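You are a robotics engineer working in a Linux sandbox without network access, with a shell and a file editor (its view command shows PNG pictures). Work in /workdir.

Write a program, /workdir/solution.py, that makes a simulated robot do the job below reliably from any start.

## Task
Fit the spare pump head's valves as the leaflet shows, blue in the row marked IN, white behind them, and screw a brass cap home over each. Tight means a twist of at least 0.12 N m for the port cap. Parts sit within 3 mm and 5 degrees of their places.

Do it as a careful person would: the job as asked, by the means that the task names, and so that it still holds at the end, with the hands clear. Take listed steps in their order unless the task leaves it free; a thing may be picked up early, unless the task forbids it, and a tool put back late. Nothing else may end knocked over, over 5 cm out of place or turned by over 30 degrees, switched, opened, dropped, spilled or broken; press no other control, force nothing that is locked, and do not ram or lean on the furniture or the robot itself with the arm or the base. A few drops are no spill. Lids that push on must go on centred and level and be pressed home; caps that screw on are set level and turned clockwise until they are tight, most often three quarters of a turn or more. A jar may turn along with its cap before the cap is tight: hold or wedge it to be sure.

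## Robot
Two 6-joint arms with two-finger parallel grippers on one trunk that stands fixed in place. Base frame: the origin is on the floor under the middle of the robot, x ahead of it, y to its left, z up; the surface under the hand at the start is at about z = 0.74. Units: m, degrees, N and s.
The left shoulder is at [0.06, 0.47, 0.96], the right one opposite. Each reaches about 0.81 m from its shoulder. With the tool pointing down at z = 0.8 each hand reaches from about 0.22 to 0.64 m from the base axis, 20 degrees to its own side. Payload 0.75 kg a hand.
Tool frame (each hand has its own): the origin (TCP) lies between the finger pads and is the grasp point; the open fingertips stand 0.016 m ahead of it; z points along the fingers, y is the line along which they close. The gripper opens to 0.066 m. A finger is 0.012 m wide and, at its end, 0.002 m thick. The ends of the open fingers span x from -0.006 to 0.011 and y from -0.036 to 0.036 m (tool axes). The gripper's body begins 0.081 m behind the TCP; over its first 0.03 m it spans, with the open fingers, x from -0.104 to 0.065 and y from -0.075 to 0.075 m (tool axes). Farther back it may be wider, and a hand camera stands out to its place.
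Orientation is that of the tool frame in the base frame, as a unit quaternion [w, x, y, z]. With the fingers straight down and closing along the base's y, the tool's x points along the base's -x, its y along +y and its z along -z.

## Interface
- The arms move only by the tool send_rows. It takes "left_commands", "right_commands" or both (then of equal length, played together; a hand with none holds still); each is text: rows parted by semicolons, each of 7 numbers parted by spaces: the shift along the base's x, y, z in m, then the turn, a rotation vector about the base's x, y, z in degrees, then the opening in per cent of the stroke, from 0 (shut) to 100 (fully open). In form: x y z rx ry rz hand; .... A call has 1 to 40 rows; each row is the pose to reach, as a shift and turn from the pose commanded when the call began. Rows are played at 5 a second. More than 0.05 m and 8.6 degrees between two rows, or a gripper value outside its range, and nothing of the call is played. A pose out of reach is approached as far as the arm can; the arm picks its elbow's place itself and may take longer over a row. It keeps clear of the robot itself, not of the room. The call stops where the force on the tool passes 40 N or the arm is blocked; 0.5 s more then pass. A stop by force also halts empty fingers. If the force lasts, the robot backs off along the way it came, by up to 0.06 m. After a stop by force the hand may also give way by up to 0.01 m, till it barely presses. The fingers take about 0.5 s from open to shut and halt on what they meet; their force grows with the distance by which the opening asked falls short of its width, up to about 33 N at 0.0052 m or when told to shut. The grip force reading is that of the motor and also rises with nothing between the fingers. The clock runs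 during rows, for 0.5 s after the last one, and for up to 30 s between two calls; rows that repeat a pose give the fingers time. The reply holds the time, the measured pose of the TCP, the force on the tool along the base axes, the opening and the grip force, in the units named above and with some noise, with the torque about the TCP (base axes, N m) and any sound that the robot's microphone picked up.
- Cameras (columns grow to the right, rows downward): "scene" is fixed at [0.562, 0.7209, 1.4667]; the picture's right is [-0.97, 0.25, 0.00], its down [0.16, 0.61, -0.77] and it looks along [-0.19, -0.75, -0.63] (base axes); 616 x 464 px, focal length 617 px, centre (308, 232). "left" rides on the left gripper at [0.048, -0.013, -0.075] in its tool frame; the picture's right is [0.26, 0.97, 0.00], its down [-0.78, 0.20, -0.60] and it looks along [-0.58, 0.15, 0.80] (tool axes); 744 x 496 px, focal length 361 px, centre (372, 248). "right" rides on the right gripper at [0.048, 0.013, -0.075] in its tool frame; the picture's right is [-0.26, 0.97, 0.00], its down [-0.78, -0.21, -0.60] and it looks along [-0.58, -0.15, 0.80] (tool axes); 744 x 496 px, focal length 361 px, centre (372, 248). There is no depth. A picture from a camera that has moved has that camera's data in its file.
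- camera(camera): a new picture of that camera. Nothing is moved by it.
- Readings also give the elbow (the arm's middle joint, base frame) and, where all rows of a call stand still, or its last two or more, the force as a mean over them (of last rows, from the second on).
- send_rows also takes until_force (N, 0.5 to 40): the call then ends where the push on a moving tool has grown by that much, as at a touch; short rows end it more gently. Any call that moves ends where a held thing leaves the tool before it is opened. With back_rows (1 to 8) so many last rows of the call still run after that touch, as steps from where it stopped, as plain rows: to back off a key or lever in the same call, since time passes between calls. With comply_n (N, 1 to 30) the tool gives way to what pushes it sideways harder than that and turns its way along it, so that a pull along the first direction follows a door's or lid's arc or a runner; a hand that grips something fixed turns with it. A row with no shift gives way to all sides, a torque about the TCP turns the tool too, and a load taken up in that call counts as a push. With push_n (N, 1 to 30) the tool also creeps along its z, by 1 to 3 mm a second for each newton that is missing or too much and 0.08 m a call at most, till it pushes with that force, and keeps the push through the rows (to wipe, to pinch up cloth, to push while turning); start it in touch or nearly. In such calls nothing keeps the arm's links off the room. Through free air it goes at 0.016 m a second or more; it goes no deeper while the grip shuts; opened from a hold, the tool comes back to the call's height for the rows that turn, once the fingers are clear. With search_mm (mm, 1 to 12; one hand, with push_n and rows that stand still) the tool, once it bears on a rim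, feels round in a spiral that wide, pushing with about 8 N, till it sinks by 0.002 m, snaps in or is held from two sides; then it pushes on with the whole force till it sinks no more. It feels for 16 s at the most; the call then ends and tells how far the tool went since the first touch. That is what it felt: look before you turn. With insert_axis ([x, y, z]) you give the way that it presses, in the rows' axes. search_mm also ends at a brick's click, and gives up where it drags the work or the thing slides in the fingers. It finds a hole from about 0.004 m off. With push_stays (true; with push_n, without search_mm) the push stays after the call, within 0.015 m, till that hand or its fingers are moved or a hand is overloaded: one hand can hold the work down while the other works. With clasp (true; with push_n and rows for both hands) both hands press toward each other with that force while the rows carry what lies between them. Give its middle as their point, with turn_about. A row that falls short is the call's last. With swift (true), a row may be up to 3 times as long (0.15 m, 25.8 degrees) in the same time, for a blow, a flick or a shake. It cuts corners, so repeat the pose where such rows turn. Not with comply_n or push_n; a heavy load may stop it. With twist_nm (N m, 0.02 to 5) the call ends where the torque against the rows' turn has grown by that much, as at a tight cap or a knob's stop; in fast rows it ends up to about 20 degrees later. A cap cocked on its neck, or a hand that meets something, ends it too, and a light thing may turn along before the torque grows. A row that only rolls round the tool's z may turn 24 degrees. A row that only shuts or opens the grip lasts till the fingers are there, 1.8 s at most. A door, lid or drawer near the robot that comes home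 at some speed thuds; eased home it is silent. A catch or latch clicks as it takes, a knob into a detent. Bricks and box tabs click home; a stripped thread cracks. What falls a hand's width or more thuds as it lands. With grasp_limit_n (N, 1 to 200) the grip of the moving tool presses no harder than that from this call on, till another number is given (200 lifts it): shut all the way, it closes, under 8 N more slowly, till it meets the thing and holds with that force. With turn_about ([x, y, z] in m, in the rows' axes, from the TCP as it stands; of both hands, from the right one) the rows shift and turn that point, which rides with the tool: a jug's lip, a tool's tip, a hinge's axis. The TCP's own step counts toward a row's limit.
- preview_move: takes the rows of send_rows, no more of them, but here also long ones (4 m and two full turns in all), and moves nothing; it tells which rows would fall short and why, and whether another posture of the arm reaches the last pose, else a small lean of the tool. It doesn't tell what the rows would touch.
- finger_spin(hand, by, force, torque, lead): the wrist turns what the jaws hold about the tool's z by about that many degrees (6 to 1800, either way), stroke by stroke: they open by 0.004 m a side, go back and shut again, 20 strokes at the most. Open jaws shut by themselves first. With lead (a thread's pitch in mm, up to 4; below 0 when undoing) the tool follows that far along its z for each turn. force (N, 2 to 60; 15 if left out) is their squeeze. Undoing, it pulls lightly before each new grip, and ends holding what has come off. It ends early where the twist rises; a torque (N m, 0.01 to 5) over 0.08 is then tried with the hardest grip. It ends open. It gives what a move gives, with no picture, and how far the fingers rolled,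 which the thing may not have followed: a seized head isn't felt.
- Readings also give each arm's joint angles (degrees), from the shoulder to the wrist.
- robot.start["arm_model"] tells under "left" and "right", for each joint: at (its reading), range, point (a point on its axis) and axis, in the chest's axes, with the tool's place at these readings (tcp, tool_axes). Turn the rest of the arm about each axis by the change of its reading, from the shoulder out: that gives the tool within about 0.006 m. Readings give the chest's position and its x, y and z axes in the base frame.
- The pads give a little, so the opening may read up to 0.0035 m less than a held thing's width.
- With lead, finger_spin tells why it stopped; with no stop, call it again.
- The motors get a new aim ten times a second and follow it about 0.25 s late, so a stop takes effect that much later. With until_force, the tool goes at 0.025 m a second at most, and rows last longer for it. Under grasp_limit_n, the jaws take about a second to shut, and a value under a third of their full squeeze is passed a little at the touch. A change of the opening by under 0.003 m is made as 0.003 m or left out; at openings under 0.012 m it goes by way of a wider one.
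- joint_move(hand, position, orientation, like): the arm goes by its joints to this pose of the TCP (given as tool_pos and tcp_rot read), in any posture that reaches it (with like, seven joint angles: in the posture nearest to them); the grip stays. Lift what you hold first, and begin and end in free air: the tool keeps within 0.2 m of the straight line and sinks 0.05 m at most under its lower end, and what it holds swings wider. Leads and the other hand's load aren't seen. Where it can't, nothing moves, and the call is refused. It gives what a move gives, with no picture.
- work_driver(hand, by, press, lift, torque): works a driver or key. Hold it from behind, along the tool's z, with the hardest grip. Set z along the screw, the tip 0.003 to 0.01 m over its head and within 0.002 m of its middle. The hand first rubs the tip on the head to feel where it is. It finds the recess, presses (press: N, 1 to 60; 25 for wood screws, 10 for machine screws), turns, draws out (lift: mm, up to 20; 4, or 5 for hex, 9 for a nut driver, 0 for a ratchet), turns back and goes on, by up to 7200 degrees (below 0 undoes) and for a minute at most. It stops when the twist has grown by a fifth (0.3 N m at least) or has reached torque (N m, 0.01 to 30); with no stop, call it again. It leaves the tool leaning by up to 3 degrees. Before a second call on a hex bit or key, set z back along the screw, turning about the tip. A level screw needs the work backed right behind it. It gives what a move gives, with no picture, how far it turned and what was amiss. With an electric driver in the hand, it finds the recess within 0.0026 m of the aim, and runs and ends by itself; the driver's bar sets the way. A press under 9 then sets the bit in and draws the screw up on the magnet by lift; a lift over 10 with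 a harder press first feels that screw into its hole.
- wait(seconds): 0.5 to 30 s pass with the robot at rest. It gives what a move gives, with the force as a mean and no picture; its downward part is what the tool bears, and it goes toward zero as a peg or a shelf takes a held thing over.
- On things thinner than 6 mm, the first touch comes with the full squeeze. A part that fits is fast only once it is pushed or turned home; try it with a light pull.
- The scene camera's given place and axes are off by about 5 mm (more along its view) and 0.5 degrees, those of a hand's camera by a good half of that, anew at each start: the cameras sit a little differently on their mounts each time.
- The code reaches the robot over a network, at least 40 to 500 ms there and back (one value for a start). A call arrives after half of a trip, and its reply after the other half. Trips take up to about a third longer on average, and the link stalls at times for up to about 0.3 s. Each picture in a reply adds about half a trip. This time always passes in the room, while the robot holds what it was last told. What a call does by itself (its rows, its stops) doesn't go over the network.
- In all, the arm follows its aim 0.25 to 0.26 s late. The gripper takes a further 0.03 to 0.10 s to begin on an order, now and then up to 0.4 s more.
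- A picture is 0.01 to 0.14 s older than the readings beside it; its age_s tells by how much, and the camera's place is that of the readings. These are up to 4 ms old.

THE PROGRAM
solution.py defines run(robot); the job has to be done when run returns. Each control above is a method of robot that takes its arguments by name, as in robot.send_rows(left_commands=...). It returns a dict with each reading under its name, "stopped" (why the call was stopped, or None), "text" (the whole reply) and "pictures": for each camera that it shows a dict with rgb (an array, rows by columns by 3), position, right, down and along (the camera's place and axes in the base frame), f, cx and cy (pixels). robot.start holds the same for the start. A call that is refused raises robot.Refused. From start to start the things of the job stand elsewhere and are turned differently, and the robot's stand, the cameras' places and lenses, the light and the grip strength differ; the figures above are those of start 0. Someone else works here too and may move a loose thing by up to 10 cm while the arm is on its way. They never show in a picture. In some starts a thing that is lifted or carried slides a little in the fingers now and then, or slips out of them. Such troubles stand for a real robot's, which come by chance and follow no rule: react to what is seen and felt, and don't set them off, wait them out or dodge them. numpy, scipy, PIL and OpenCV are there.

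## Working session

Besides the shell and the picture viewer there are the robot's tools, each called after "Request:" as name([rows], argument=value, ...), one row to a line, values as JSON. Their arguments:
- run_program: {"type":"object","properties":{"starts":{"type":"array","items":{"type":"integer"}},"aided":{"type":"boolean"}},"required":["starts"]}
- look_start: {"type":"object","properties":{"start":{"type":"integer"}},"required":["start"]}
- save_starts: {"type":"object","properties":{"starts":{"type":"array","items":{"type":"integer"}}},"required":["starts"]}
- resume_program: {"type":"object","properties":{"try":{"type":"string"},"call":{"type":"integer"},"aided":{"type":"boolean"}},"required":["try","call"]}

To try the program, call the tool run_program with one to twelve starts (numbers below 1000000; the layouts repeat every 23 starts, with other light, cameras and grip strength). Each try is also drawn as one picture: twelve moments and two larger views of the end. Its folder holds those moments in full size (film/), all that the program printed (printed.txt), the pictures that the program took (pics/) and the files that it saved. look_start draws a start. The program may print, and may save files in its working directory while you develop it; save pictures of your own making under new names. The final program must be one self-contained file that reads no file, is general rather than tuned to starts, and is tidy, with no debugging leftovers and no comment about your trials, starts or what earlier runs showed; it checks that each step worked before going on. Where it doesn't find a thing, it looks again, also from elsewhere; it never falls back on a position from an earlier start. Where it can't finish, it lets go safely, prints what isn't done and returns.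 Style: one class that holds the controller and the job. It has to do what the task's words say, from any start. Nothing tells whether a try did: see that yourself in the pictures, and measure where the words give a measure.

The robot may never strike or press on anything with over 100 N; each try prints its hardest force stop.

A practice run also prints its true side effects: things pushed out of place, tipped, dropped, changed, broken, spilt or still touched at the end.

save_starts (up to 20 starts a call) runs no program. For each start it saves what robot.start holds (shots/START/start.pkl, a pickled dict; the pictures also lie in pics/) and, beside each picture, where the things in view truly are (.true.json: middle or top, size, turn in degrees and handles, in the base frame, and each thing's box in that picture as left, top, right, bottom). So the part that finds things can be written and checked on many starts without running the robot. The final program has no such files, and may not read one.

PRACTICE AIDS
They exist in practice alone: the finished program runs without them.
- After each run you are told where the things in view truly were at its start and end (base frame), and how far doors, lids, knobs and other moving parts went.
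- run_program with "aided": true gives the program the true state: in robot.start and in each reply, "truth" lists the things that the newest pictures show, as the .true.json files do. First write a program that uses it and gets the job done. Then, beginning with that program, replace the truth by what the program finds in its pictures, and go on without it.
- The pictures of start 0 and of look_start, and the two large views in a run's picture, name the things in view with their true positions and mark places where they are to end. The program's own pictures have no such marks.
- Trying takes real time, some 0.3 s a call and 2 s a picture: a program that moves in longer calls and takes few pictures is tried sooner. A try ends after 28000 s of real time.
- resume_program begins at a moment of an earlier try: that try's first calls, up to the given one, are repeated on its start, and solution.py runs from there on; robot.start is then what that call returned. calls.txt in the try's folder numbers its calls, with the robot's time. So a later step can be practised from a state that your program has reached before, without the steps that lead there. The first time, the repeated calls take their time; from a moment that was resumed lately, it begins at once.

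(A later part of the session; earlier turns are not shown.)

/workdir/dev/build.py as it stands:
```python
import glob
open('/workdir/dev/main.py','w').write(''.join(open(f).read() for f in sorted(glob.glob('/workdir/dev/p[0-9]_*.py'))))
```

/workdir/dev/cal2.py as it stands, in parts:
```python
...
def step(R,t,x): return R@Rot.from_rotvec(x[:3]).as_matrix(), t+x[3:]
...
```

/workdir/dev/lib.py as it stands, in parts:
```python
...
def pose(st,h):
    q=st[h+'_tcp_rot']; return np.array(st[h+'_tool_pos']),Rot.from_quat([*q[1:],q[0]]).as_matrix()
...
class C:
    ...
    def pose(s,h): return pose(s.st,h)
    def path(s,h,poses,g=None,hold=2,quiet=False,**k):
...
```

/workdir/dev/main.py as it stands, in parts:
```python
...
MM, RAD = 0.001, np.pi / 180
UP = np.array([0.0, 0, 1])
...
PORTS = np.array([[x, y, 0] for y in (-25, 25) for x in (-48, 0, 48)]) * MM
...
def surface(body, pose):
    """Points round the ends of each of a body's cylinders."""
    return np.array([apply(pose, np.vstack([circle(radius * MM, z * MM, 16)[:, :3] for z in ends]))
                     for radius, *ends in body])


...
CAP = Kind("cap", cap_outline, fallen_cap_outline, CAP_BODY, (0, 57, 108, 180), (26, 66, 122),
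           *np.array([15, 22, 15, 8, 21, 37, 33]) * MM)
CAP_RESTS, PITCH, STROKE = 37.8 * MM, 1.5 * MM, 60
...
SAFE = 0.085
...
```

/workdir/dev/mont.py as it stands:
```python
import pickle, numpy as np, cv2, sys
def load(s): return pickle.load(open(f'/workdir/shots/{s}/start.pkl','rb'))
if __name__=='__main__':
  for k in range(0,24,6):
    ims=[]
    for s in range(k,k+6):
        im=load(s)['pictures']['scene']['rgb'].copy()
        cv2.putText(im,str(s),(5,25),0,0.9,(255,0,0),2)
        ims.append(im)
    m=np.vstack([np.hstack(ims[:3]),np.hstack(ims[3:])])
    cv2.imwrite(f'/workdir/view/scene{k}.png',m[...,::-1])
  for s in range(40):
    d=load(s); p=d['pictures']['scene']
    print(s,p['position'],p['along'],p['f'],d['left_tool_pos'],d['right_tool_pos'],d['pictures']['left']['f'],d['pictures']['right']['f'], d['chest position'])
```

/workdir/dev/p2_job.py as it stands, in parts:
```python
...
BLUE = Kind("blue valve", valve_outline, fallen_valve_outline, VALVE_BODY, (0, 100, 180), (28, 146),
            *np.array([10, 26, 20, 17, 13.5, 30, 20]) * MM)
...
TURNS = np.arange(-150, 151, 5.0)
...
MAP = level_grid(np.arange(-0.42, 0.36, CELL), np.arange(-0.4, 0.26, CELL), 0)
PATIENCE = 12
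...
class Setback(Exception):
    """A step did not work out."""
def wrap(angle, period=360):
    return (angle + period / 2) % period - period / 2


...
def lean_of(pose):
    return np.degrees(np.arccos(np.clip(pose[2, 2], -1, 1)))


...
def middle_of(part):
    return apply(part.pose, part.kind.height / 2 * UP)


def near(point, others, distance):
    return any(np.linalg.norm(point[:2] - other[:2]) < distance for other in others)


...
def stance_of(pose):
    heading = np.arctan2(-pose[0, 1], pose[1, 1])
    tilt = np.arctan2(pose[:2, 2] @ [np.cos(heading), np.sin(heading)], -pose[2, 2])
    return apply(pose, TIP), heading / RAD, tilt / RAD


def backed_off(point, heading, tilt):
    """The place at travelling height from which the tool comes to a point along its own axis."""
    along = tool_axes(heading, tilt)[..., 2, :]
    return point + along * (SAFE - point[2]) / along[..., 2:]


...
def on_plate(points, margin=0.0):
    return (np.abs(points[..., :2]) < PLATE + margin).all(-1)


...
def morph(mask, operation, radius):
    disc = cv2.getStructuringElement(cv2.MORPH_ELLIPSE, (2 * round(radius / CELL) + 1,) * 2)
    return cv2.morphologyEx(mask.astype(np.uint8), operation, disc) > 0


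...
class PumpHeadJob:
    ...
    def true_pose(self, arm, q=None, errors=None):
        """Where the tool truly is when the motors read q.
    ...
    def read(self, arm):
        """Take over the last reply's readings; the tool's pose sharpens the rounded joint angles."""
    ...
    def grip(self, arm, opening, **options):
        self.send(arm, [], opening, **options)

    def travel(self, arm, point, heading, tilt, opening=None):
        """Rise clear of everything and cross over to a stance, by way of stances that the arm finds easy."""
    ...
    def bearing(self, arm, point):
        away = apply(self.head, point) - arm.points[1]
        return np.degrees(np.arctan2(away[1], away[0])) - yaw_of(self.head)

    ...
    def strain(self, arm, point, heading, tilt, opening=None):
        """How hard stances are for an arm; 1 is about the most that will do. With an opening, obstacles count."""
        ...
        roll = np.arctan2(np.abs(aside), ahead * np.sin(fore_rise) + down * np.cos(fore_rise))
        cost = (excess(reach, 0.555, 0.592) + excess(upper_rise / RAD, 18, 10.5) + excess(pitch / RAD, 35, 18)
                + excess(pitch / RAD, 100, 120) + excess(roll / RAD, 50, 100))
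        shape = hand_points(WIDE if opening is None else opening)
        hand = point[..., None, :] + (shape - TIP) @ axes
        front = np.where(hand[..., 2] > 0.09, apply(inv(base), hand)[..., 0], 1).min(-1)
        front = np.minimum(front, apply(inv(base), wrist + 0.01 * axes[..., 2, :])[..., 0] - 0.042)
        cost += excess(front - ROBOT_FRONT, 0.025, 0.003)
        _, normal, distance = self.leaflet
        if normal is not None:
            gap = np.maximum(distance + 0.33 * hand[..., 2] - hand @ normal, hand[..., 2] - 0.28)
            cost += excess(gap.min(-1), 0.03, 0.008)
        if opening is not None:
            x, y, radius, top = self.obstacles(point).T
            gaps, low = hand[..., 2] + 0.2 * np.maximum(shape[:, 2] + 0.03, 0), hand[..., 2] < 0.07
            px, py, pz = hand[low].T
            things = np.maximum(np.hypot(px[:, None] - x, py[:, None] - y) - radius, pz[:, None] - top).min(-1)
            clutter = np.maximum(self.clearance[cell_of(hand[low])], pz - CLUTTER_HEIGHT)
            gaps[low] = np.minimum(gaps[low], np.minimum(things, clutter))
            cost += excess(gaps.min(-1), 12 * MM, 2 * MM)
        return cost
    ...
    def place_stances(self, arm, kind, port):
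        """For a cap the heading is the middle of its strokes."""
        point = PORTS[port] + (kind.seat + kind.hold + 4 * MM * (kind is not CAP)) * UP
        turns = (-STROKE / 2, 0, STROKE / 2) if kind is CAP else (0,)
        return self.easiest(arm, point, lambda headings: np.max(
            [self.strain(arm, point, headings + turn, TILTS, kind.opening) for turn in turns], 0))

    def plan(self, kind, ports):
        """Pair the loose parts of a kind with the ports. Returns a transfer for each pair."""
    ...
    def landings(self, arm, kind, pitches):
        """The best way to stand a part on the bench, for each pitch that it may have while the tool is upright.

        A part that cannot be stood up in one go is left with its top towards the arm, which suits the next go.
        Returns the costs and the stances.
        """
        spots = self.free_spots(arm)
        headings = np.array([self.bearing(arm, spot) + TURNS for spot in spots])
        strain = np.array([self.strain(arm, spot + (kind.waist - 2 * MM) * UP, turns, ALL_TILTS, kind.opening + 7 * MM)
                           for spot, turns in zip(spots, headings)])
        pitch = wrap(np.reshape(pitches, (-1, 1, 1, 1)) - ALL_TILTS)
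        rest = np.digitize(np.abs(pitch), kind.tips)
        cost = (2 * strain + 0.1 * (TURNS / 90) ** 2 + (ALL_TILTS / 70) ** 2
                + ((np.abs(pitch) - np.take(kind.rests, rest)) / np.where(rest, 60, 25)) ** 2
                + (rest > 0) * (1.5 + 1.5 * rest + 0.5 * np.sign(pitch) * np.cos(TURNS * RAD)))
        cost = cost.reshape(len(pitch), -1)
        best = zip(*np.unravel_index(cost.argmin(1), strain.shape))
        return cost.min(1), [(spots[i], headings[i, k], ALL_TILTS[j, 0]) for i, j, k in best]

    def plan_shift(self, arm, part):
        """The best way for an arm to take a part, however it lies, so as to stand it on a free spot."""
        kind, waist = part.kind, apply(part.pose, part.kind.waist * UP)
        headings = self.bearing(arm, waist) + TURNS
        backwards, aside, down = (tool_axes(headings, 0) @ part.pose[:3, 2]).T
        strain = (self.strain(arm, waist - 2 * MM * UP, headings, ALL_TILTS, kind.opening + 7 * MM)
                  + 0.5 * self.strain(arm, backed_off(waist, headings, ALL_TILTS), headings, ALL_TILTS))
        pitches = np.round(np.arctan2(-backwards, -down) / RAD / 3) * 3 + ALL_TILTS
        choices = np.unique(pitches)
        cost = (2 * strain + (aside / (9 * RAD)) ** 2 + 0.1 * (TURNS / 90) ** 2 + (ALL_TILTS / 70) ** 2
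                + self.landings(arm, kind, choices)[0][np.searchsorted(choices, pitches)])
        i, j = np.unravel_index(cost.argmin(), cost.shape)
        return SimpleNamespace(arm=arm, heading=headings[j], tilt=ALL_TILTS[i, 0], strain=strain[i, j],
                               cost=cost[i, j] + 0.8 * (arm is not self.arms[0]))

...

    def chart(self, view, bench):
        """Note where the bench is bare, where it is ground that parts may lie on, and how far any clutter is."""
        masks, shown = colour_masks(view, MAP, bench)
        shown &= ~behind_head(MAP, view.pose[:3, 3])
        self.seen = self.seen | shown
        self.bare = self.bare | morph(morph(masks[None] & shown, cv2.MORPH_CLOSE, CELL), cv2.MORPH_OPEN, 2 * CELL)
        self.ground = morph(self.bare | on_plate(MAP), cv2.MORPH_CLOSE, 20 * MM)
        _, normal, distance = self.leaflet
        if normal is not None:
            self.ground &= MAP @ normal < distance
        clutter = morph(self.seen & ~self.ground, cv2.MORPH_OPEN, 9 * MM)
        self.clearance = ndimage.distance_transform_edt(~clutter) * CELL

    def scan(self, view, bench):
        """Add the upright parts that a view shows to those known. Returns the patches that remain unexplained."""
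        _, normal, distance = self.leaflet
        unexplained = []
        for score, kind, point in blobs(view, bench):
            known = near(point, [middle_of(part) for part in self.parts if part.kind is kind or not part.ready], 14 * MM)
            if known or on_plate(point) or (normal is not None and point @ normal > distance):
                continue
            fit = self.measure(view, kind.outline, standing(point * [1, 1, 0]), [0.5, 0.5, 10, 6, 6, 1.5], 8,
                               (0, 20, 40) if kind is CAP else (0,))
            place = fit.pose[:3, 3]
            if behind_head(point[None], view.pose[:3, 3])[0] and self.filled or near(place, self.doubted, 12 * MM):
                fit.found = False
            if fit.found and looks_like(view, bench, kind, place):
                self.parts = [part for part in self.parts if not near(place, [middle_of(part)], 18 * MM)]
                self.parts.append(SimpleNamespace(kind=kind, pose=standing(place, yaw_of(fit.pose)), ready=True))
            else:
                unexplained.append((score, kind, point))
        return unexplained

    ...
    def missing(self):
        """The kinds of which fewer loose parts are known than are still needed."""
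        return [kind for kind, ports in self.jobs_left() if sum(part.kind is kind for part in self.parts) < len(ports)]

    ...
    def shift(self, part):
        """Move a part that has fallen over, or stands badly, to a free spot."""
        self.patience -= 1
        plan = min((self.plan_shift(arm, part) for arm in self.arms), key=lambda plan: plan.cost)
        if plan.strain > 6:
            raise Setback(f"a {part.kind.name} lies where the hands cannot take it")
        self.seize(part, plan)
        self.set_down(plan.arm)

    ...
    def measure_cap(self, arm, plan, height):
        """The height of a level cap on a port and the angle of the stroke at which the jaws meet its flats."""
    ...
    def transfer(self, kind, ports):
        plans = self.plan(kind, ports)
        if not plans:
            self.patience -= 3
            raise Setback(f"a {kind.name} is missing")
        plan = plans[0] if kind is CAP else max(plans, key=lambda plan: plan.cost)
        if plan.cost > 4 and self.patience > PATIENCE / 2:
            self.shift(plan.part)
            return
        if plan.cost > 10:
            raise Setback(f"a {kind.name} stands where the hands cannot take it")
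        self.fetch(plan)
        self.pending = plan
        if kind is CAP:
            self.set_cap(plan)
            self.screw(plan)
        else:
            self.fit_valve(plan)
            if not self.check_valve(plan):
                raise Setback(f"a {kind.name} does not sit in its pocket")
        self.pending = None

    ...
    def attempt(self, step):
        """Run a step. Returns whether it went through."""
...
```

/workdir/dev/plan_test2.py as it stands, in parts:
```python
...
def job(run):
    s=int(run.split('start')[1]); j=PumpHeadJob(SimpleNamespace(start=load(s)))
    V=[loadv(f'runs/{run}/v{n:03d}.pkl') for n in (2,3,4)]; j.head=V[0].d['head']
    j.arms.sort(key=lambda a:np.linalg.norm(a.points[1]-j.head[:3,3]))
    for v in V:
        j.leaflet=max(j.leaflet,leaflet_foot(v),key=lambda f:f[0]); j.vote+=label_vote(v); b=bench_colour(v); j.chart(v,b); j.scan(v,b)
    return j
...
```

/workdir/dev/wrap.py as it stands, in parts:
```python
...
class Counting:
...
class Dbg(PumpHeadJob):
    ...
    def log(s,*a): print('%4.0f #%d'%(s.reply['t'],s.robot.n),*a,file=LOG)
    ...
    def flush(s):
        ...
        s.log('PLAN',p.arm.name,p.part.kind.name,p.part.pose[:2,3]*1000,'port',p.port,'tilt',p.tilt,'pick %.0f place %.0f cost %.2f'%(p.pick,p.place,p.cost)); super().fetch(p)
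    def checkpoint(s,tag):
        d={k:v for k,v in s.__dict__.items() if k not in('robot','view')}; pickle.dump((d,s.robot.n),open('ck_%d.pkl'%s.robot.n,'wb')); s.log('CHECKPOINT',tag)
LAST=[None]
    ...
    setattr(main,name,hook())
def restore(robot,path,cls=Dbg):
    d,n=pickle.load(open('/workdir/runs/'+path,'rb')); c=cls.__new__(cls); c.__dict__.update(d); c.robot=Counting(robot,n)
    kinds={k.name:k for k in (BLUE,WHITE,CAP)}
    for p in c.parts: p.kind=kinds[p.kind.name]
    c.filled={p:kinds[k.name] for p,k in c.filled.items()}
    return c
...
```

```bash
    j.arms.sort(key=lambda a:np.linalg.norm(a.points[1]-j.head[:3,3]))
    for v in V:
        j.leaflet=max(j.leaflet,leaflet_foot(v),key=lambda f:f[0]); j.vote+=label_vote(v); b=bench_colour(v); j.chart(v,b); j.scan(v,b)
    return j
if __name__=='__main__':
  ims=[]; rng=np.random.default_rng(1)
  for run in ['019_start4','019_start6','019_start9','019_start13','019_start19','018_start18','019_start11','019_start14']:
    j=job(run); m=np.zeros(MAP.shape,'u1'); m[j.ground]=(0,90,0); m[j.bare&j.ground]=(0,200,0); m[j.clearance==0]=(0,0,255)
    for p in j.free_spots(j.arms[0]): cv2.circle(m,tuple(int(x) for x in cell_of(p)[::-1]),4,(255,255,255),-1)
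    ims.append(m[::-1].copy()); print(run,len(j.parts),j.missing() and 'MISSING',' '.join('%.1f'%p.cost for k,ports in j.jobs_left() for p in j.plan(k,ports)))
    for trial in range(4):
        part=j.parts[rng.integers(len(j.parts))]; old=part.pose; k=part.kind; lean=rng.choice(k.rests[1:]); az=rng.uniform(-180,180); at=old[:3,3]; out=[]; t0=time.time()
        for stage in range(5):
            pose=standing(at,az)@frame((0,lean*RAD,0))@frame(shift=-k.height/2*UP); pose[2,3]-=surface(k.body,pose)[...,2].min(); part.pose=pose; part.ready=False
            p=min((j.plan_shift(a,part) for a in j.arms),key=lambda p:p.cost)
            held=inv(tool_pose(0*UP,p.heading,p.tilt))@pose; axis=(tool_pose(0*UP,0,0)@held)[:3,2]; P=j.parts; j.parts=[q for q in P if q is not part]
            c,((spot,h,t),)=j.landings(p.arm,k,[np.arctan2(axis[0],axis[2])/RAD]); st=j.strain(p.arm,spot+(k.waist-2*MM)*UP,h,t,k.opening+7*MM); j.parts=P
            new=tool_pose(0*UP,h,t)@held; l=lean_of(new)
            out.append('%d: %s h%d t%d s%.1f > h%d t%d s%.1f =%d'%(lean,p.arm.name[0],p.heading-j.bearing(p.arm,at),p.tilt,p.strain,h-j.bearing(p.arm,spot),t,st,l))
            lean=k.rests[np.digitize(l-1,k.tips)]; az=np.degrees(np.arctan2(new[1,2],new[0,2])); at=spot
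            if lean==0: break
        print('   ',k.name[:4],' | '.join(out),'%.0fs'%(time.time()-t0)); part.pose=old; part.ready=True
  sheet(ims,4)
EOF
python3 dev/plan_test2.py
```

```text
dev/main.py: 587: 121
dev/main.py: 1108: 121
dev/main.py: 1275: 121
dev/main.py: 1340: 121
dev/main.py: 1419: 122
1545 dev/main.py
019_start4 10 MISSING 0.0 0.1 0.0 0.0 0.2 0.0 0.1 0.1 0.1 0.0
    blue 180: l h-55 t30 s0.0 > h0 t-27 s0.0 =123 | 100: l h0 t0 s0.0 > h0 t0 s0.0 =100 | 100: l h0 t0 s0.0 > h0 t0 s0.0 =100 | 100: l h0 t0 s0.0 > h0 t0 s0.0 =100 | 100: l h0 t0 s0.0 > h0 t0 s0.0 =100 5s
    blue 100: l h50 t-18 s0.1 > h-75 t57 s0.0 =25 1s
    whit 100: l h-105 t-15 s0.2 > h-150 t-9 s0.0 =94 | 100: l h-145 t-33 s0.3 > h-75 t57 s0.0 =11 2s
    whit 180: l h35 t27 s0.0 > h0 t-27 s0.0 =126 | 100: l h0 t0 s0.0 > h0 t0 s0.0 =100 | 100: l h0 t0 s0.0 > h0 t0 s0.0 =100 | 100: l h0 t0 s0.0 > h0 t0 s0.0 =100 | 100: l h0 t0 s0.0 > h0 t0 s0.0 =100 5s
019_start6 12 [] 1.0 0.0 0.1 0.2 0.3 0.4 0.2 0.2 0.2 0.0 0.0 0.1
    cap 108: l h-75 t54 s0.0 > h55 t-39 s0.0 =15 1s
    cap 180: l h-40 t36 s0.0 > h0 t-24 s0.0 =120 | 108: l h0 t12 s0.0 > h40 t-33 s0.0 =62 | 57: l h40 t18 s0.0 > h40 t-33 s0.0 =6 4s
    cap 57: l h4 t-12 s0.0 > h-50 t39 s0.0 =6 1s
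    blue 100: l h-140 t-39 s0.7 > h-75 t54 s0.0 =19 1s
019_start9 11 MISSING 0.0 0.0 0.0 0.0 0.1 0.0 0.1 0.1 0.1 0.1 0.1
    whit 100: l h59 t39 s0.1 > h-35 t-39 s0.0 =22 1s
    cap 57: l h15 t12 s0.0 > h-35 t-39 s0.0 =6 1s
    blue 180: l h25 t18 s0.0 > h0 t-33 s0.0 =129 | 100: l h0 t0 s0.0 > h0 t0 s0.0 =100 | 100: l h0 t0 s0.0 > h0 t0 s0.0 =100 | 100: l h0 t0 s0.0 > h0 t0 s0.0 =100 | 100: l h0 t0 s0.0 > h0 t0 s0.0 =100 5s
    blue 100: l h-104 t42 s0.0 > h-35 t-39 s0.0 =19 1s
019_start13 12 [] 1.0 0.0 0.2 0.2 0.3 0.4 0.2 0.2 0.2 0.1 0.0 0.0
    cap 180: l h-55 t42 s0.0 > h0 t-18 s0.0 =119 | 108: l h0 t15 s0.0 > h-50 t-30 s0.0 =63 | 57: l h-50 t30 s0.0 > h-40 t-24 s0.0 =3 3s
    cap 108: l h5 t18 s0.0 > h-45 t-27 s0.0 =63 | 57: l h-45 t27 s0.0 > h-50 t-27 s0.0 =3 2s
    cap 57: l h-85 t30 s0.0 > h-40 t-24 s0.0 =3 1s
    cap 108: l h-65 t54 s0.0 > h-65 t-39 s0.0 =15 1s
019_start19 11 MISSING 0.0 0.0 5.1 0.2 0.3 0.7 0.2 0.1 0.0 0.0 0.0
    whit 180: l h-20 t30 s0.0 > h0 t-24 s0.0 =126 | 100: l h0 t0 s0.0 > h0 t0 s0.0 =100 | 100: l h0 t0 s0.0 > h0 t0 s0.0 =100 | 100: l h0 t0 s0.0 > h0 t0 s0.0 =100 | 100: l h0 t0 s0.0 > h0 t0 s0.0 =100 4s
    whit 180: l h35 t30 s0.0 > h0 t-24 s0.0 =126 | 100: l h0 t0 s0.0 > h0 t0 s0.0 =100 | 100: l h0 t0 s0.0 > h0 t0 s0.0 =100 | 100: l h0 t0 s0.0 > h0 t0 s0.0 =100 | 100: l h0 t0 s0.0 > h0 t0 s0.0 =100 4s
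    whit 100: r h4 t3 s0.0 > h0 t3 s0.0 =100 | 100: l h114 t-21 s0.0 > h0 t-12 s0.0 =108 | 100: l h-4 t0 s0.0 > h0 t0 s0.0 =100 | 100: l h0 t0 s0.0 > h0 t0 s0.0 =100 | 100: l h0 t0 s0.0 > h0 t0 s0.0 =100 5s
    cap 108: l h109 t-39 s0.0 > h-65 t51 s0.0 =18 1s
018_start18 11 MISSING 0.0 0.0 0.0 0.1 0.1 0.0 0.0 0.0 0.0 0.0 0.3
    cap 108: r h-39 t45 s0.4 > h-150 t39 s0.0 =112 | 108: r h-15 t9 s0.0 > h30 t-36 s0.0 =63 | 57: r h30 t9 s0.0 > h30 t-39 s0.0 =9 4s
    blue 180: r h10 t27 s0.0 > h0 t-30 s0.0 =123 | 100: r h0 t0 s0.0 > h0 t0 s0.0 =100 | 100: r h0 t0 s0.0 > h0 t0 s0.0 =100 | 100: r h0 t0 s0.0 > h0 t0 s0.0 =100 | 100: r h0 t0 s0.0 > h0 t0 s0.0 =100 6s
    whit 180: r h49 t30 s0.0 > h0 t-30 s0.0 =120 | 100: r h0 t0 s0.0 > h0 t0 s0.0 =100 | 100: r h0 t0 s0.0 > h0 t0 s0.0 =100 | 100: r h0 t0 s0.0 > h0 t0 s0.0 =100 | 100: r h0 t0 s0.0 > h0 t0 s0.0 =100 7s
    whit 180: r h-85 t30 s0.0 > h0 t-30 s0.0 =120 | 100: r h0 t0 s0.0 > h0 t0 s0.0 =100 | 100: r h0 t0 s0.0 > h0 t0 s0.0 =100 | 100: r h0 t0 s0.0 > h0 t0 s0.0 =100 | 100: r h0 t0 s0.0 > h0 t0 s0.0 =100 6s
019_start11 11 MISSING 0.0 0.0 0.1 0.0 0.2 0.2 0.1 0.1 0.1 0.1 0.1
    blue 100: l h10 t-18 s0.1 > h-75 t57 s0.0 =25 1s
    blue 180: l h-45 t30 s0.0 > h0 t-30 s0.0 =120 | 100: l h0 t0 s0.0 > h0 t0 s0.0 =100 | 100: l h0 t0 s0.0 > h0 t0 s0.0 =100 | 100: l h0 t0 s0.0 > h0 t0 s0.0 =100 | 100: l h0 t0 s0.0 > h0 t0 s0.0 =100 5s
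    cap 57: l h29 t-24 s0.0 > h-45 t30 s0.0 =3 1s
    whit 100: l h135 t-24 s0.1 > h-75 t57 s0.0 =19 1s
019_start14 12 [] 0.1 0.0 1.1 0.3 0.3 0.4 0.2 0.2 0.2 0.0 0.0 0.0
    whit 180: l h-10 t36 s0.0 > h0 t-24 s0.0 =120 | 100: l h0 t0 s0.0 > h0 t0 s0.0 =100 | 100: l h0 t0 s0.0 > h0 t0 s0.0 =100 | 100: l h0 t0 s0.0 > h0 t0 s0.0 =100 | 100: l h0 t0 s0.0 > h0 t0 s0.0 =100 6s
    cap 180: l h-40 t33 s0.0 > h0 t-27 s0.0 =120 | 108: l h0 t15 s0.1 > h-10 t-30 s0.0 =63 | 57: l h-10 t12 s0.0 > h-55 t-39 s0.0 =6 3s
    cap 57: l h-90 t27 s0.0 > h0 t-27 s0.0 =3 1s
    cap 108: r h-114 t-39 s0.0 > h-80 t51 s0.0 =18 1s
```

View /workdir/view/a.png

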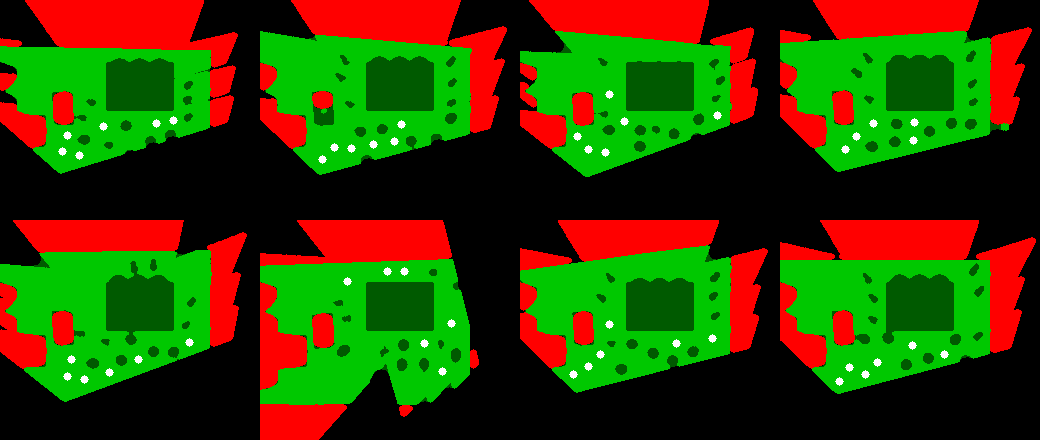

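```bash
cd /workdir && python3 - <<'EOF'
p='dev/p2_job.py'; s=open(p).read()
def rep(a,b):
    global s
    assert s.count(a)==1,(a,s.count(a)); s=s.replace(a,b)
rep("(rest > 0) * (1.5 + 1.5 * rest + 0.5","(rest > 0) * (3 + 1.5 * rest + 0.5")
rep('''        _, normal, distance = self.leaflet
        if normal is not None:
            self.ground &= MAP @ normal < distance
        clutter = morph(self.seen & ~self.ground, cv2.MORPH_OPEN, 9 * MM)
''','''        self.ground &= self.before_leaflet(MAP)
        clutter = morph(self.seen & ~self.ground & self.before_leaflet(MAP), cv2.MORPH_OPEN, 9 * MM)
''')
rep('''    def chart(self, view, bench):''','''    def before_leaflet(self, points):
        _, normal, distance = self.leaflet
        return normal is None or points @ normal < distance + 3 * MM

    def chart(self, view, bench):''')
rep('''        _, normal, distance = self.leaflet
        unexplained = []''','''        unexplained = []''')
rep('''            known = near(point, [middle_of(part) for part in self.parts if part.kind is kind or not part.ready], 14 * MM)
            if known or on_plate(point) or (normal is not None and point @ normal > distance):''','''            known = [middle_of(part) for part in self.parts if part.kind is kind or not part.ready]
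            if near(point, known, 14 * MM) or on_plate(point) or not self.before_leaflet(point):''')
open(p,'w').write(s)
EOF
python3 dev/build.py; cat > /tmp/q.py <<'EOF'
import sys; sys.path.insert(0,'/workdir/dev')
from plan_test2 import *
j=job('019_start19')
for rep in range(2):
  for p in j.plan(BLUE,[0,1,2]):
    pt=p.part.pose[:3,3]+.02*UP; a=p.arm
    print(p.port,p.part.pose[:2,3]*1000,'cost %.2f tilt %d'%(p.cost,p.tilt),'pick %.2f free %.2f hover %.2f place %.2f'%(j.strain(a,pt,p.pick,p.tilt,.03),j.strain(a,pt,p.pick,p.tilt),j.strain(a,backed_off(pt,p.pick,p.tilt),p.pick,p.tilt),j.place_stances(a,BLUE,p.port)[0][p.level]))
  j.clearance[:]=1
print(j.leaflet)
EOF
python3 /tmp/q.py; grep PLAN runs/019_start19/log.txt | head -3; python3 dev/plan_test2.py | grep -v "^    cap" | cut -c1-170 | head -30
```

```text
0 [-99.4 -109.5] cost 0.02 tilt 18 pick 0.00 free 0.00 hover 0.00 place 0.02
1 [-171.6 -85.0] cost 0.05 tilt 18 pick 0.00 free 0.00 hover 0.00 place 0.05
2 [-17.1 102.9] cost 5.08 tilt 48 pick 3.08 free 3.05 hover 1.55 place 0.03
0 [-99.4 -109.5] cost 0.02 tilt 18 pick 0.00 free 0.00 hover 0.00 place 0.02
1 [-171.6 -85.0] cost 0.05 tilt 18 pick 0.00 free 0.00 hover 0.00 place 0.05
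2 [-17.1 102.9] cost 5.08 tilt 48 pick 3.08 free 3.05 hover 1.55 place 0.03
(np.float32(0.31600004), array([-0.0, 1.0, 0.0]), np.float64(0.16600000000000006))
  31 #13 PLAN right blue valve [-17.1 104.1] port 2 tilt 48.0 pick 165 place 156 cost 5.26
  68 #34 PLAN left blue valve [-171.6 -85.0] port 1 tilt 18.0 pick 113 place 91 cost 0.05
  95 #49 PLAN left blue valve [-99.4 -109.5] port 0 tilt 18.0 pick 107 place 85 cost 0.02
019_start4 10 MISSING 0.0 0.1 0.0 0.0 0.2 0.0 0.1 0.1 0.1 0.0
    blue 180: l h-55 t30 s0.0 > h0 t-27 s0.0 =123 | 100: l h0 t0 s0.0 > h0 t0 s0.0 =100 | 100: l h0 t0 s0.0 > h0 t0 s0.0 =100 | 100: l h0 t0 s0.0 > h0 t0 s0.0 =100 | 100:
    blue 100: l h50 t-18 s0.1 > h-75 t57 s0.0 =25 1s
    whit 100: l h-105 t-15 s0.2 > h-150 t-9 s0.0 =94 | 100: l h-145 t-33 s0.3 > h-75 t57 s0.0 =11 3s
    whit 180: l h35 t27 s0.0 > h0 t-27 s0.0 =126 | 100: l h0 t0 s0.0 > h0 t0 s0.0 =100 | 100: l h0 t0 s0.0 > h0 t0 s0.0 =100 | 100: l h0 t0 s0.0 > h0 t0 s0.0 =100 | 100: 
019_start6 12 [] 1.0 0.0 0.1 0.2 0.3 0.4 0.2 0.2 0.2 0.0 0.0 0.1
    blue 100: l h-140 t-39 s0.7 > h-75 t54 s0.0 =19 1s
019_start9 11 MISSING 0.0 0.0 0.0 0.0 0.1 0.0 0.1 0.1 0.1 0.1 0.1
    whit 100: l h59 t39 s0.1 > h-35 t-39 s0.0 =22 1s
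    blue 180: l h25 t18 s0.0 > h0 t-33 s0.0 =129 | 100: l h0 t0 s0.0 > h0 t0 s0.0 =100 | 100: l h0 t0 s0.0 > h0 t0 s0.0 =100 | 100: l h0 t0 s0.0 > h0 t0 s0.0 =100 | 100: 
    blue 100: l h-104 t42 s0.0 > h-35 t-39 s0.0 =19 1s
019_start13 12 [] 1.0 0.0 0.2 0.2 0.3 0.4 0.2 0.2 0.2 0.1 0.0 0.0
019_start19 11 MISSING 0.0 0.0 5.1 0.2 0.3 0.7 0.2 0.1 0.0 0.0 0.0
    whit 180: l h-20 t30 s0.0 > h0 t-24 s0.0 =126 | 100: l h0 t0 s0.0 > h0 t0 s0.0 =100 | 100: l h0 t0 s0.0 > h0 t0 s0.0 =100 | 100: l h0 t0 s0.0 > h0 t0 s0.0 =100 | 100:
    whit 180: l h35 t30 s0.0 > h0 t-24 s0.0 =126 | 100: l h0 t0 s0.0 > h0 t0 s0.0 =100 | 100: l h0 t0 s0.0 > h0 t0 s0.0 =100 | 100: l h0 t0 s0.0 > h0 t0 s0.0 =100 | 100: 
    whit 100: r h4 t3 s0.0 > h0 t3 s0.0 =100 | 100: l h114 t-21 s0.0 > h0 t-12 s0.0 =108 | 100: l h-4 t0 s0.0 > h0 t0 s0.0 =100 | 100: l h0 t0 s0.0 > h0 t0 s0.0 =100 | 10
018_start18 11 MISSING 0.0 0.0 0.0 0.1 0.1 0.0 0.0 0.0 0.0 0.0 0.3
    blue 180: r h10 t27 s0.0 > h0 t-30 s0.0 =123 | 100: r h0 t0 s0.0 > h0 t0 s0.0 =100 | 100: r h0 t0 s0.0 > h0 t0 s0.0 =100 | 100: r h0 t0 s0.0 > h0 t0 s0.0 =100 | 100: 
    whit 180: r h49 t30 s0.0 > h0 t-30 s0.0 =120 | 100: r h0 t0 s0.0 > h0 t0 s0.0 =100 | 100: r h0 t0 s0.0 > h0 t0 s0.0 =100 | 100: r h0 t0 s0.0 > h0 t0 s0.0 =100 | 100: 
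    whit 180: r h-85 t30 s0.0 > h0 t-30 s0.0 =120 | 100: r h0 t0 s0.0 > h0 t0 s0.0 =100 | 100: r h0 t0 s0.0 > h0 t0 s0.0 =100 | 100: r h0 t0 s0.0 > h0 t0 s0.0 =100 | 100:
019_start11 11 MISSING 0.0 0.0 0.1 0.0 0.2 0.2 0.1 0.1 0.1 0.1 0.1
    blue 100: l h10 t-18 s0.1 > h-75 t57 s0.0 =25 1s
    blue 180: l h-45 t30 s0.0 > h0 t-30 s0.0 =120 | 100: l h0 t0 s0.0 > h0 t0 s0.0 =100 | 100: l h0 t0 s0.0 > h0 t0 s0.0 =100 | 100: l h0 t0 s0.0 > h0 t0 s0.0 =100 | 100:
    whit 100: l h135 t-24 s0.1 > h-75 t57 s0.0 =19 1s
019_start14 12 [] 0.1 0.0 1.1 0.3 0.3 0.4 0.2 0.2 0.2 0.0 0.0 0.0
    whit 180: l h-10 t36 s0.0 > h0 t-24 s0.0 =120 | 100: l h0 t0 s0.0 > h0 t0 s0.0 =100 | 100: l h0 t0 s0.0 > h0 t0 s0.0 =100 | 100: l h0 t0 s0.0 > h0 t0 s0.0 =100 | 100:
```

```bash
cd /workdir && python3 - <<'EOF'
p='dev/p2_job.py'; s=open(p).read()
def rep(a,b):
    global s
    assert s.count(a)==1,(a,s.count(a)); s=s.replace(a,b)
rep("(3 + 1.5 * rest + 0.5 * np.sign(pitch) * np.cos(TURNS * RAD)))","(2.5 + 1.5 * rest + np.cos(TURNS * RAD) ** 2))")
rep("is left with its top towards the arm, which suits the next go.","is left lying across the arm's reach, which suits the next go.")
rep('''    def plan_shift(self, arm, part):
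        """The best way for an arm to take a part, however it lies, so as to stand it on a free spot."""''','''    def plan_shift(self, part):
        """The best way to take a part, however it lies, so as to stand it on a free spot."""
        return min((self.shift_with(arm, part) for arm in self.arms), key=lambda plan: plan.cost)

    def shift_with(self, arm, part):''')
rep('''        plan = min((self.plan_shift(arm, part) for arm in self.arms), key=lambda plan: plan.cost)
        if plan.strain > 6:''','''        plan = self.plan_shift(part)
        if plan.strain > 9:''')
rep('''        if plan.cost > 4 and self.patience > PATIENCE / 2:
            self.shift(plan.part)
            return
        if plan.cost > 10:
            raise Setback(f"a {kind.name} stands where the hands cannot take it")
''','''        if plan.cost > 11 or plan.cost > 3.5 and plan.cost > self.plan_shift(plan.part).strain + 3.5:
            self.shift(plan.part)
            return
''')
open(p,'w').write(s)
EOF
python3 dev/build.py; sed -i 's/p=min((j.plan_shift(a,part) for a in j.arms),key=lambda p:p.cost)/p=j.plan_shift(part)/; s/range(4):/range(7):/' dev/plan_test2.py; python3 dev/plan_test2.py > /tmp/o.txt; grep "^    " /tmp/o.txt | awk -F'|' '{print NF}' | sort | uniq -c; grep "^    " /tmp/o.txt | awk -F'|' 'NF>2' | cut -c1-200 | head -12; grep -E "s[1-9]\.[0-9]" /tmp/o.txt | cut -c1-200; cat >> /tmp/q.py <<'EOF'
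p=[p for p in j.parts if p.pose[1,3]>.09 and p.kind is BLUE][0]; q=j.plan_shift(p); print(q.arm.name,q.tilt,q.strain,q.cost)
EOF
python3 /tmp/q.py | tail -1
```

```text
     17 1
     37 2
      2 3
    blue 100: l h15 t42 s2.5 > h-85 t27 s0.0 =108 | 100: l h-25 t-15 s0.0 > h-85 t-9 s0.0 =94 | 100: l h-85 t-30 s0.0 > h-75 t57 s0.0 =13 4s
    blue 180: r h-5 t48 s7.6 > h-85 t-18 s0.0 =114 | 100: l h24 t33 s0.7 > h-85 t18 s0.0 =85 | 100: l h-84 t51 s0.0 > h50 t-39 s0.0 =10 3s
    blue 100: l h15 t42 s2.5 > h-85 t27 s0.0 =108 | 100: l h-25 t-15 s0.0 > h-85 t-9 s0.0 =94 | 100: l h-85 t-30 s0.0 > h-75 t57 s0.0 =13 4s
    blue 180: l h-15 t42 s1.5 > h-85 t-21 s0.0 =117 | 100: l h95 t-36 s0.0 > h-70 t54 s0.0 =10 2s
    cap 108: r h-104 t-39 s0.0 > h-40 t51 s1.8 =18 1s
    blue 100: l h-29 t57 s4.5 > h-65 t-39 s0.0 =41 | 100: l h35 t-21 s0.1 > h-75 t57 s0.0 =22 2s
    blue 180: r h-5 t48 s7.6 > h-85 t-18 s0.0 =114 | 100: l h24 t33 s0.7 > h-85 t18 s0.0 =85 | 100: l h-84 t51 s0.0 > h50 t-39 s0.0 =10 3s
    whit 100: r h0 t30 s1.4 > h85 t12 s0.0 =89 | 100: l h75 t-18 s0.1 > h-75 t57 s0.0 =25 2s
    blue 100: l h-49 t42 s1.0 > h-55 t-39 s0.0 =31 | 100: l h70 t-30 s0.0 > h-75 t57 s0.0 =13 2s
right 48.0 5.3306580385687425 12.365724794074133
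```

```bash
cd /workdir && python3 - <<'EOF'
p='dev/wrap.py'; s=open(p).read()
s=s.replace('''    def checkpoint(s,tag):
        d={k:v for k,v in s.__dict__.items() if k not in('robot','view')};''','''    def attempt(s,step):
        def logged():
            try: step()
            except Exception as e: s.log('SETBACK',repr(e)[:150]); raise
        return super().attempt(logged)
    def examine(s,arm,view,part):
        ok=super().examine(arm,view,part); f=SIZED[0]
        s.log('EXAMINE',part.kind.name,ok,'%.2f %.2f'%(f.share,f.cover),middle_of(part)*1000,'lean %.0f low %.1f'%(lean_of(f.pose),surface(part.kind.body,f.pose)[...,2].min()*1000),part.ready)
        view.items.append((part.kind.fallen,f.pose,(0,255,255))); return ok
    def rescue(s,part):
        s.checkpoint('rescue'); super().rescue(part)
    def seize(s,part,p):
        s.log('SEIZE',p.arm.name,part.kind.name,'h%.0f t%.0f strain %.1f cost %.1f'%(p.heading-s.bearing(p.arm,middle_of(part)),p.tilt,p.strain,p.cost)); super().seize(part,p)
    def set_down(s,arm):
        part=arm.load; super().set_down(arm); s.log('SETDOWN',middle_of(part)*1000,'lean %.0f'%lean_of(part.pose))
    def survey(s):
        s.checkpoint('survey'); super().survey(); s.log('SURVEYED',len(s.parts),[k.name for k in s.missing()])
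    def run(s):
        try: super().run()
        finally: s.flush(); s.log('END',len(s.tight))
    def checkpoint(s,tag):
        d={k:v for k,v in s.__dict__.items() if k not in('robot','view')}
        d['first_views']=[SimpleNamespace(log=v.log.astype('f2'),hidden=v.hidden,pose=v.pose,f=v.f,centre=v.centre) for v in s.first_views] if tag in('survey','rescue') else [];''')
s=s.replace('''def restore(robot''','''SIZED=[None]
def _size(*a,f=main.size_up): SIZED[0]=f(*a); return SIZED[0]
main.size_up=_size
class Quick(Dbg):
    def screw(s,plan):
        arm=plan.arm; s.grip(arm,CAP.opening); s.measure_cap(arm,plan,CAP_RESTS); s.tight.add(plan.port); s.patience=PATIENCE
class Dropper(Quick):
    """practice only: lets parts fall on the way, to try the recovery"""
    drops=(0,3,6,8); carried=0; span=(0.1,0.7)
    def fetch(s,plan):
        super().fetch(plan); n=len(s.filled)+len(s.tight); done=s.__dict__.setdefault('done',set())
        if n in s.drops and n not in done:
            done.add(n); arm=plan.arm; p,h,t=stance_of(s.true_pose(arm)); u=np.random.default_rng().uniform(*s.span)
            q=p+(PORTS[plan.port]-p)*u; s.travel(arm,np.r_[q[:2],SAFE],h,t); s.log('DROP',plan.part.kind.name,q*1000)
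            s.grip(arm,arm.width+2.5*MM); s.grip(arm,arm.width+8*MM); s.grip(arm,0); s.pending=plan
            raise Setback('practice drop')
def restore(robot''')
s=s.replace('''    for p in c.parts: p.kind=kinds[p.kind.name]
''','''    for p in c.parts+([c.pending.part] if c.pending else []): p.kind=kinds[p.kind.name]
    for v in c.first_views: v.log=v.log.astype('f4')
''')
open(p,'w').write(s)
EOF
cat > solution.py <<'EOF'
import sys; sys.path.insert(0,'/workdir/dev')
from wrap import *
def run(robot):
    Dropper(Counting(robot)).run()
EOF
cat > dev/ev.sh <<'EOF'
#!/bin/bash
# ev.sh run : key events per start
for d in /workdir/runs/$1_start*; do echo "== $(basename $d)"; grep -E "${2:-DROP|SETBACK|EXAMINE|SEIZE|SETDOWN|SURVEYED|END}" $d/log.txt | cut -c1-${3:-130}; done
EOF
chmod +x dev/ev.sh
```

```text
(no output)
```

Request:
run_program(starts=[4,6,9,18])

```text
start 4: the program ran to its end; ended at 635 s after 408 calls; force stops 0; side effects: none; picture: runs/021_start4/film.png
truly, at the start (base frame, m): inlet valve middle [0.406, 0.248, 0.753], turned -151.0 degrees; inlet valve middle [0.517, 0.246, 0.753], turned -119.0 degrees; inlet valve middle [0.531, 0.194, 0.753], turned -89.0 degrees; outlet valve middle [0.3, 0.03, 0.753], turned -167.0 degrees; outlet valve middle [0.341, -0.007, 0.753], turned -111.0 degrees; outlet valve middle [0.369, -0.038, 0.753], turned -60.0 degrees; port cap middle [0.47, 0.288, 0.751], turned -140.0 degrees; port cap middle [0.342, 0.227, 0.751], turned -50.0 degrees; port cap middle [0.412, 0.173, 0.751], turned -147.0 degrees; port cap middle [0.328, 0.155, 0.751], turned -164.0 degrees; port cap middle [0.3, 0.101, 0.751], turned -135.0 degrees; port cap middle [0.236, 0.044, 0.751], turned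 -122.0 degrees; leaflet middle [0.662, -0.043, 0.873], turned -136.0 degrees; brown mailer right front ear middle [0.594, 0.491, 0.741], turned to -0.0 degrees (shut 90.0, open 0.0); brown mailer right inner wall middle [0.595, 0.376, 0.741], turned to -0.0 degrees (shut 90.0, open 0.0); brown mailer right wall top middle [0.619, 0.4, 0.741], turned to -0.0 degrees (shut 90.0, open 0.0)
truly, at the end (base frame, m): inlet valve middle [0.45, 0.076, 0.773], turned -139.0 degrees; port cap middle [0.45, 0.076, 0.788], turned 132.0 degrees; port cap middle [0.486, 0.04, 0.788], turned -53.0 degrees; port cap middle [0.416, 0.042, 0.788], turned -163.0 degrees; port cap middle [0.52, 0.074, 0.788], turned -139.0 degrees; port cap middle [0.452, 0.007, 0.788], turned 157.0 degrees; port cap middle [0.484, 0.11, 0.788], turned -132.0 degrees; tap lever middle [0.43, -0.453, 1.02], turned to -0.0 degrees (shut 0.0, open 90.0); nozzle kit box middle [0.576, 0.265, 0.75], turned -42.0 degrees
truly, parts that move: brown mailer right front ear turns from 90 (shut) to 0 (open) degrees: -0 at the start, -0 to -0 on the way, -0 at the end; brown mailer right inner wall turns from 90 (shut) to 0 (open) degrees: -0 at the start, -0 to -0 on the way, -0 at the end; brown mailer right wall top turns from 90 (shut) to 0 (open) degrees: -0 at the start, -0 to -0 on the way, -0 at the end; tap lever turns from 0 (shut) to 90 (open) degrees: -0 at the start, -0 to -0 on the way, -0 at the end; brown mailer right lid wing turns from 90 (shut) to 0 (open) degrees: 0 at the start, 0 to 0 on the way, 0 at the end; brown mailer right back ear turns from 90 (shut) to 0 (open) degrees: 0 at the start, 0 to 0 on the way, 0 at the end; brown mailer right outer wall turns from 90 (shut) to 0 (open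) degrees: -0 at the start, -0 to -0 on the way, -0 at the end; brown mailer lid turns from 90 (shut) to 0 (open) degrees: -0 at the start, -0 to -0 on the way, -0 at the end
Setback: practice drop.
Setback: practice drop.
Setback: practice drop.
Setback: practice drop.
All six valves are fitted and all six caps are tight.

start 6: the program ran to its end; ended at 697 s after 391 calls; force stops 0; side effects: none; picture: runs/021_start6/film.png
truly, at the start (base frame, m): inlet valve middle [0.565, 0.165, 0.753], turned 41.0 degrees; inlet valve middle [0.637, 0.13, 0.753], turned -138.0 degrees; inlet valve middle [0.664, 0.087, 0.753], turned -91.0 degrees; outlet valve middle [0.36, -0.043, 0.753], turned -147.0 degrees; outlet valve middle [0.4, -0.086, 0.753], turned -120.0 degrees; outlet valve middle [0.447, -0.127, 0.753], turned -61.0 degrees; port cap middle [0.414, 0.25, 0.751], turned -102.0 degrees; port cap middle [0.488, 0.203, 0.751], turned -160.0 degrees; port cap middle [0.448, 0.153, 0.751], turned -153.0 degrees; port cap middle [0.363, 0.119, 0.751], turned -116.0 degrees; port cap middle [0.315, 0.062, 0.751], turned -127.0 degrees; port cap middle [0.327, -0.01, 0.751], turned -125.0 degrees; nozzle kit box middle [0.612, 0.23, 0.75], turned -42.0 degrees; leaflet middle [0.695, -0.114, 0.873], turned -140.0 degrees; brown mailer right inner wall middle [0.63, 0.34, 0.741], turned to -0.0 degrees (shut 90.0, open 0.0); tap lever middle [0.465, -0.489, 1.02], turned to -0.0 degrees (shut 0.0, open 90.0)
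truly, at the end (base frame, m): inlet valve middle [0.486, 0.041, 0.773], turned 28.0 degrees; inlet valve middle [0.452, 0.006, 0.773], turned 162.0 degrees; port cap middle [0.452, 0.006, 0.788], turned 155.0 degrees; port cap middle [0.487, -0.029, 0.788], turned 91.0 degrees; port cap middle [0.521, 0.005, 0.788], turned -151.0 degrees; port cap middle [0.555, 0.039, 0.788], turned 169.0 degrees; port cap middle [0.486, 0.04, 0.788], turned -144.0 degrees; port cap middle [0.52, 0.074, 0.788], turned -135.0 degrees; tap lever middle [0.465, -0.489, 1.02], turned to -0.0 degrees (shut 0.0, open 90.0)
truly, parts that move: brown mailer right inner wall turns from 90 (shut) to 0 (open) degrees: -0 at the start, -0 to -0 on the way, -0 at the end; tap lever turns from 0 (shut) to 90 (open) degrees: -0 at the start, -0 to -0 on the way, -0 at the end; brown mailer right lid wing turns from 90 (shut) to 0 (open) degrees: 0 at the start, 0 to 0 on the way, 0 at the end; brown mailer right back ear turns from 90 (shut) to 0 (open) degrees: 0 at the start, 0 to 0 on the way, 0 at the end; brown mailer lid turns from 90 (shut) to 0 (open) degrees: -0 at the start, -0 to -0 on the way, -0 at the end; brown mailer back wall turns from 90 (shut) to 0 (open) degrees: -0 at the start, -0 to -0 on the way, -0 at the end; brown mailer right wall top turns from 90 (shut) to 0 (open) degrees: -0 at the start, -0 to -0 on the way, -0 at the end; brown mailer right outer wall turns from 90 (shut) to 0 (open) degrees: -0 at the start, -0 to -0 on the way, -0 at the end
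Setback: practice drop.
Setback: practice drop.
Setback: practice drop.
Setback: practice drop.
Setback: a cap does not stand where it did.
All six valves are fitted and all six caps are tight.

start 9: the program ran to its end; ended at 659 s after 379 calls; force stops 0; side effects: none; picture: runs/021_start9/film.png
truly, at the start (base frame, m): inlet valve middle [0.382, 0.232, 0.753], turned 68.0 degrees; inlet valve middle [0.522, 0.305, 0.753], turned -88.0 degrees; inlet valve middle [0.631, 0.2, 0.753], turned -76.0 degrees; outlet valve middle [0.324, 0.043, 0.753], turned 0.0 degrees; outlet valve middle [0.353, -0.002, 0.753], turned -114.0 degrees; outlet valve middle [0.404, -0.027, 0.753], turned -65.0 degrees; port cap middle [0.381, 0.3, 0.751], turned -129.0 degrees; port cap middle [0.48, 0.328, 0.751], turned -143.0 degrees; port cap middle [0.415, 0.265, 0.751], turned -126.0 degrees; port cap middle [0.337, 0.203, 0.751], turned -158.0 degrees; port cap middle [0.281, 0.166, 0.751], turned -131.0 degrees; port cap middle [0.315, 0.122, 0.751], turned -108.0 degrees; leaflet middle [0.66, -0.013, 0.873], turned -140.0 degrees; nozzle kit box middle [0.576, 0.336, 0.75], turned -42.0 degrees; brown mailer right inner wall middle [0.595, 0.446, 0.741], turned to -0.0 degrees (shut 90.0, open 0.0); tap lever middle [0.429, -0.383, 1.02], turned to -0.0 degrees (shut 0.0, open 90.0)
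truly, at the end (base frame, m): inlet valve middle [0.416, 0.112, 0.773], turned 15.0 degrees; port cap middle [0.416, 0.112, 0.788], turned 140.0 degrees; port cap middle [0.52, 0.145, 0.788], turned 165.0 degrees; port cap middle [0.45, 0.146, 0.788], turned -105.0 degrees; port cap middle [0.486, 0.111, 0.788], turned -164.0 degrees; port cap middle [0.484, 0.18, 0.788], turned -78.0 degrees; port cap middle [0.452, 0.077, 0.788], turned -40.0 degrees; tap lever middle [0.429, -0.383, 1.02], turned to -0.0 degrees (shut 0.0, open 90.0); nozzle kit box middle [0.576, 0.336, 0.75], turned -42.0 degrees
truly, parts that move: brown mailer right inner wall turns from 90 (shut) to 0 (open) degrees: -0 at the start, -0 to -0 on the way, -0 at the end; tap lever turns from 0 (shut) to 90 (open) degrees: -0 at the start, -0 to -0 on the way, -0 at the end; brown mailer right wall top turns from 90 (shut) to 0 (open) degrees: -0 at the start, -0 to -0 on the way, -0 at the end; brown mailer right lid wing turns from 90 (shut) to 0 (open) degrees: 0 at the start, 0 to 0 on the way, 0 at the end; brown mailer right back ear turns from 90 (shut) to 0 (open) degrees: 0 at the start, 0 to 0 on the way, 0 at the end; brown mailer right outer wall turns from 90 (shut) to 0 (open) degrees: -0 at the start, -0 to -0 on the way, -0 at the end; brown mailer lid turns from 90 (shut) to 0 (open) degrees: -0 at the start, -0 to -0 on the way, -0 at the end; brown mailer back wall turns from 90 (shut) to 0 (open) degrees: -0 at the start, -0 to -0 on the way, -0 at the end
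Setback: a blue valve has moved.
Setback: practice drop.
Setback: practice drop.
Setback: practice drop.
Setback: a cap does not stand where it did.
Setback: practice drop.
All six valves are fitted and all six caps are tight.

start 18: the program ran to its end; ended at 821 s after 442 calls; force stops 0; side effects: none; picture: runs/021_start18/film.png
truly, at the start (base frame, m): inlet valve middle [0.512, -0.115, 0.753], turned -177.0 degrees; inlet valve middle [0.623, -0.206, 0.753], turned -176.0 degrees; inlet valve middle [0.647, -0.25, 0.753], turned 45.0 degrees; outlet valve middle [0.349, -0.132, 0.753], turned 143.0 degrees; outlet valve middle [0.37, -0.341, 0.753], turned 166.0 degrees; outlet valve middle [0.303, -0.301, 0.753], turned -94.0 degrees; port cap middle [0.532, -0.037, 0.751], turned 175.0 degrees; port cap middle [0.636, -0.11, 0.751], turned -24.0 degrees; port cap middle [0.466, -0.07, 0.751], turned 170.0 degrees; port cap middle [0.462, -0.127, 0.751], turned 173.0 degrees; port cap middle [0.401, -0.071, 0.751], turned -164.0 degrees; port cap middle [0.304, -0.101, 0.751], turned -89.0 degrees; leaflet middle [0.491, -0.476, 0.873], turned -178.0 degrees; nozzle kit box middle [0.695, -0.17, 0.75], turned -87.0 degrees
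truly, at the end (base frame, m): inlet valve middle [0.472, -0.215, 0.773], turned 40.0 degrees; outlet valve middle [0.424, -0.265, 0.773], turned 118.0 degrees; port cap middle [0.52, -0.265, 0.788], turned 100.0 degrees; port cap middle [0.424, -0.215, 0.788], turned -130.0 degrees; port cap middle [0.472, -0.215, 0.788], turned 96.0 degrees; port cap middle [0.52, -0.215, 0.788], turned 99.0 degrees; port cap middle [0.472, -0.265, 0.788], turned 116.0 degrees; port cap middle [0.424, -0.265, 0.788], turned 115.0 degrees; leaflet middle [0.491, -0.476, 0.873], turned -178.0 degrees
truly, parts that move: brown mailer right inner wall turns from 90 (shut) to 0 (open) degrees: -0 at the start, -0 to -0 on the way, -0 at the end; brown mailer right wall top turns from 90 (shut) to 0 (open) degrees: -0 at the start, -0 to -0 on the way, -0 at the end; brown mailer right outer wall turns from 90 (shut) to 0 (open) degrees: -0 at the start, -0 to -0 on the way, -0 at the end; brown mailer right back ear turns from 90 (shut) to 0 (open) degrees: 0 at the start, 0 to 0 on the way, 0 at the end; brown mailer right lid wing turns from 90 (shut) to 0 (open) degrees: 0 at the start, 0 to 0 on the way, 0 at the end
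Setback: practice drop.
Setback: a blue valve does not stand where it did.
Setback: practice drop.
Setback: practice drop.
Setback: practice drop.
Setback: a cap does not stand where it did.
All six valves are fitted and all six caps are tight.
```

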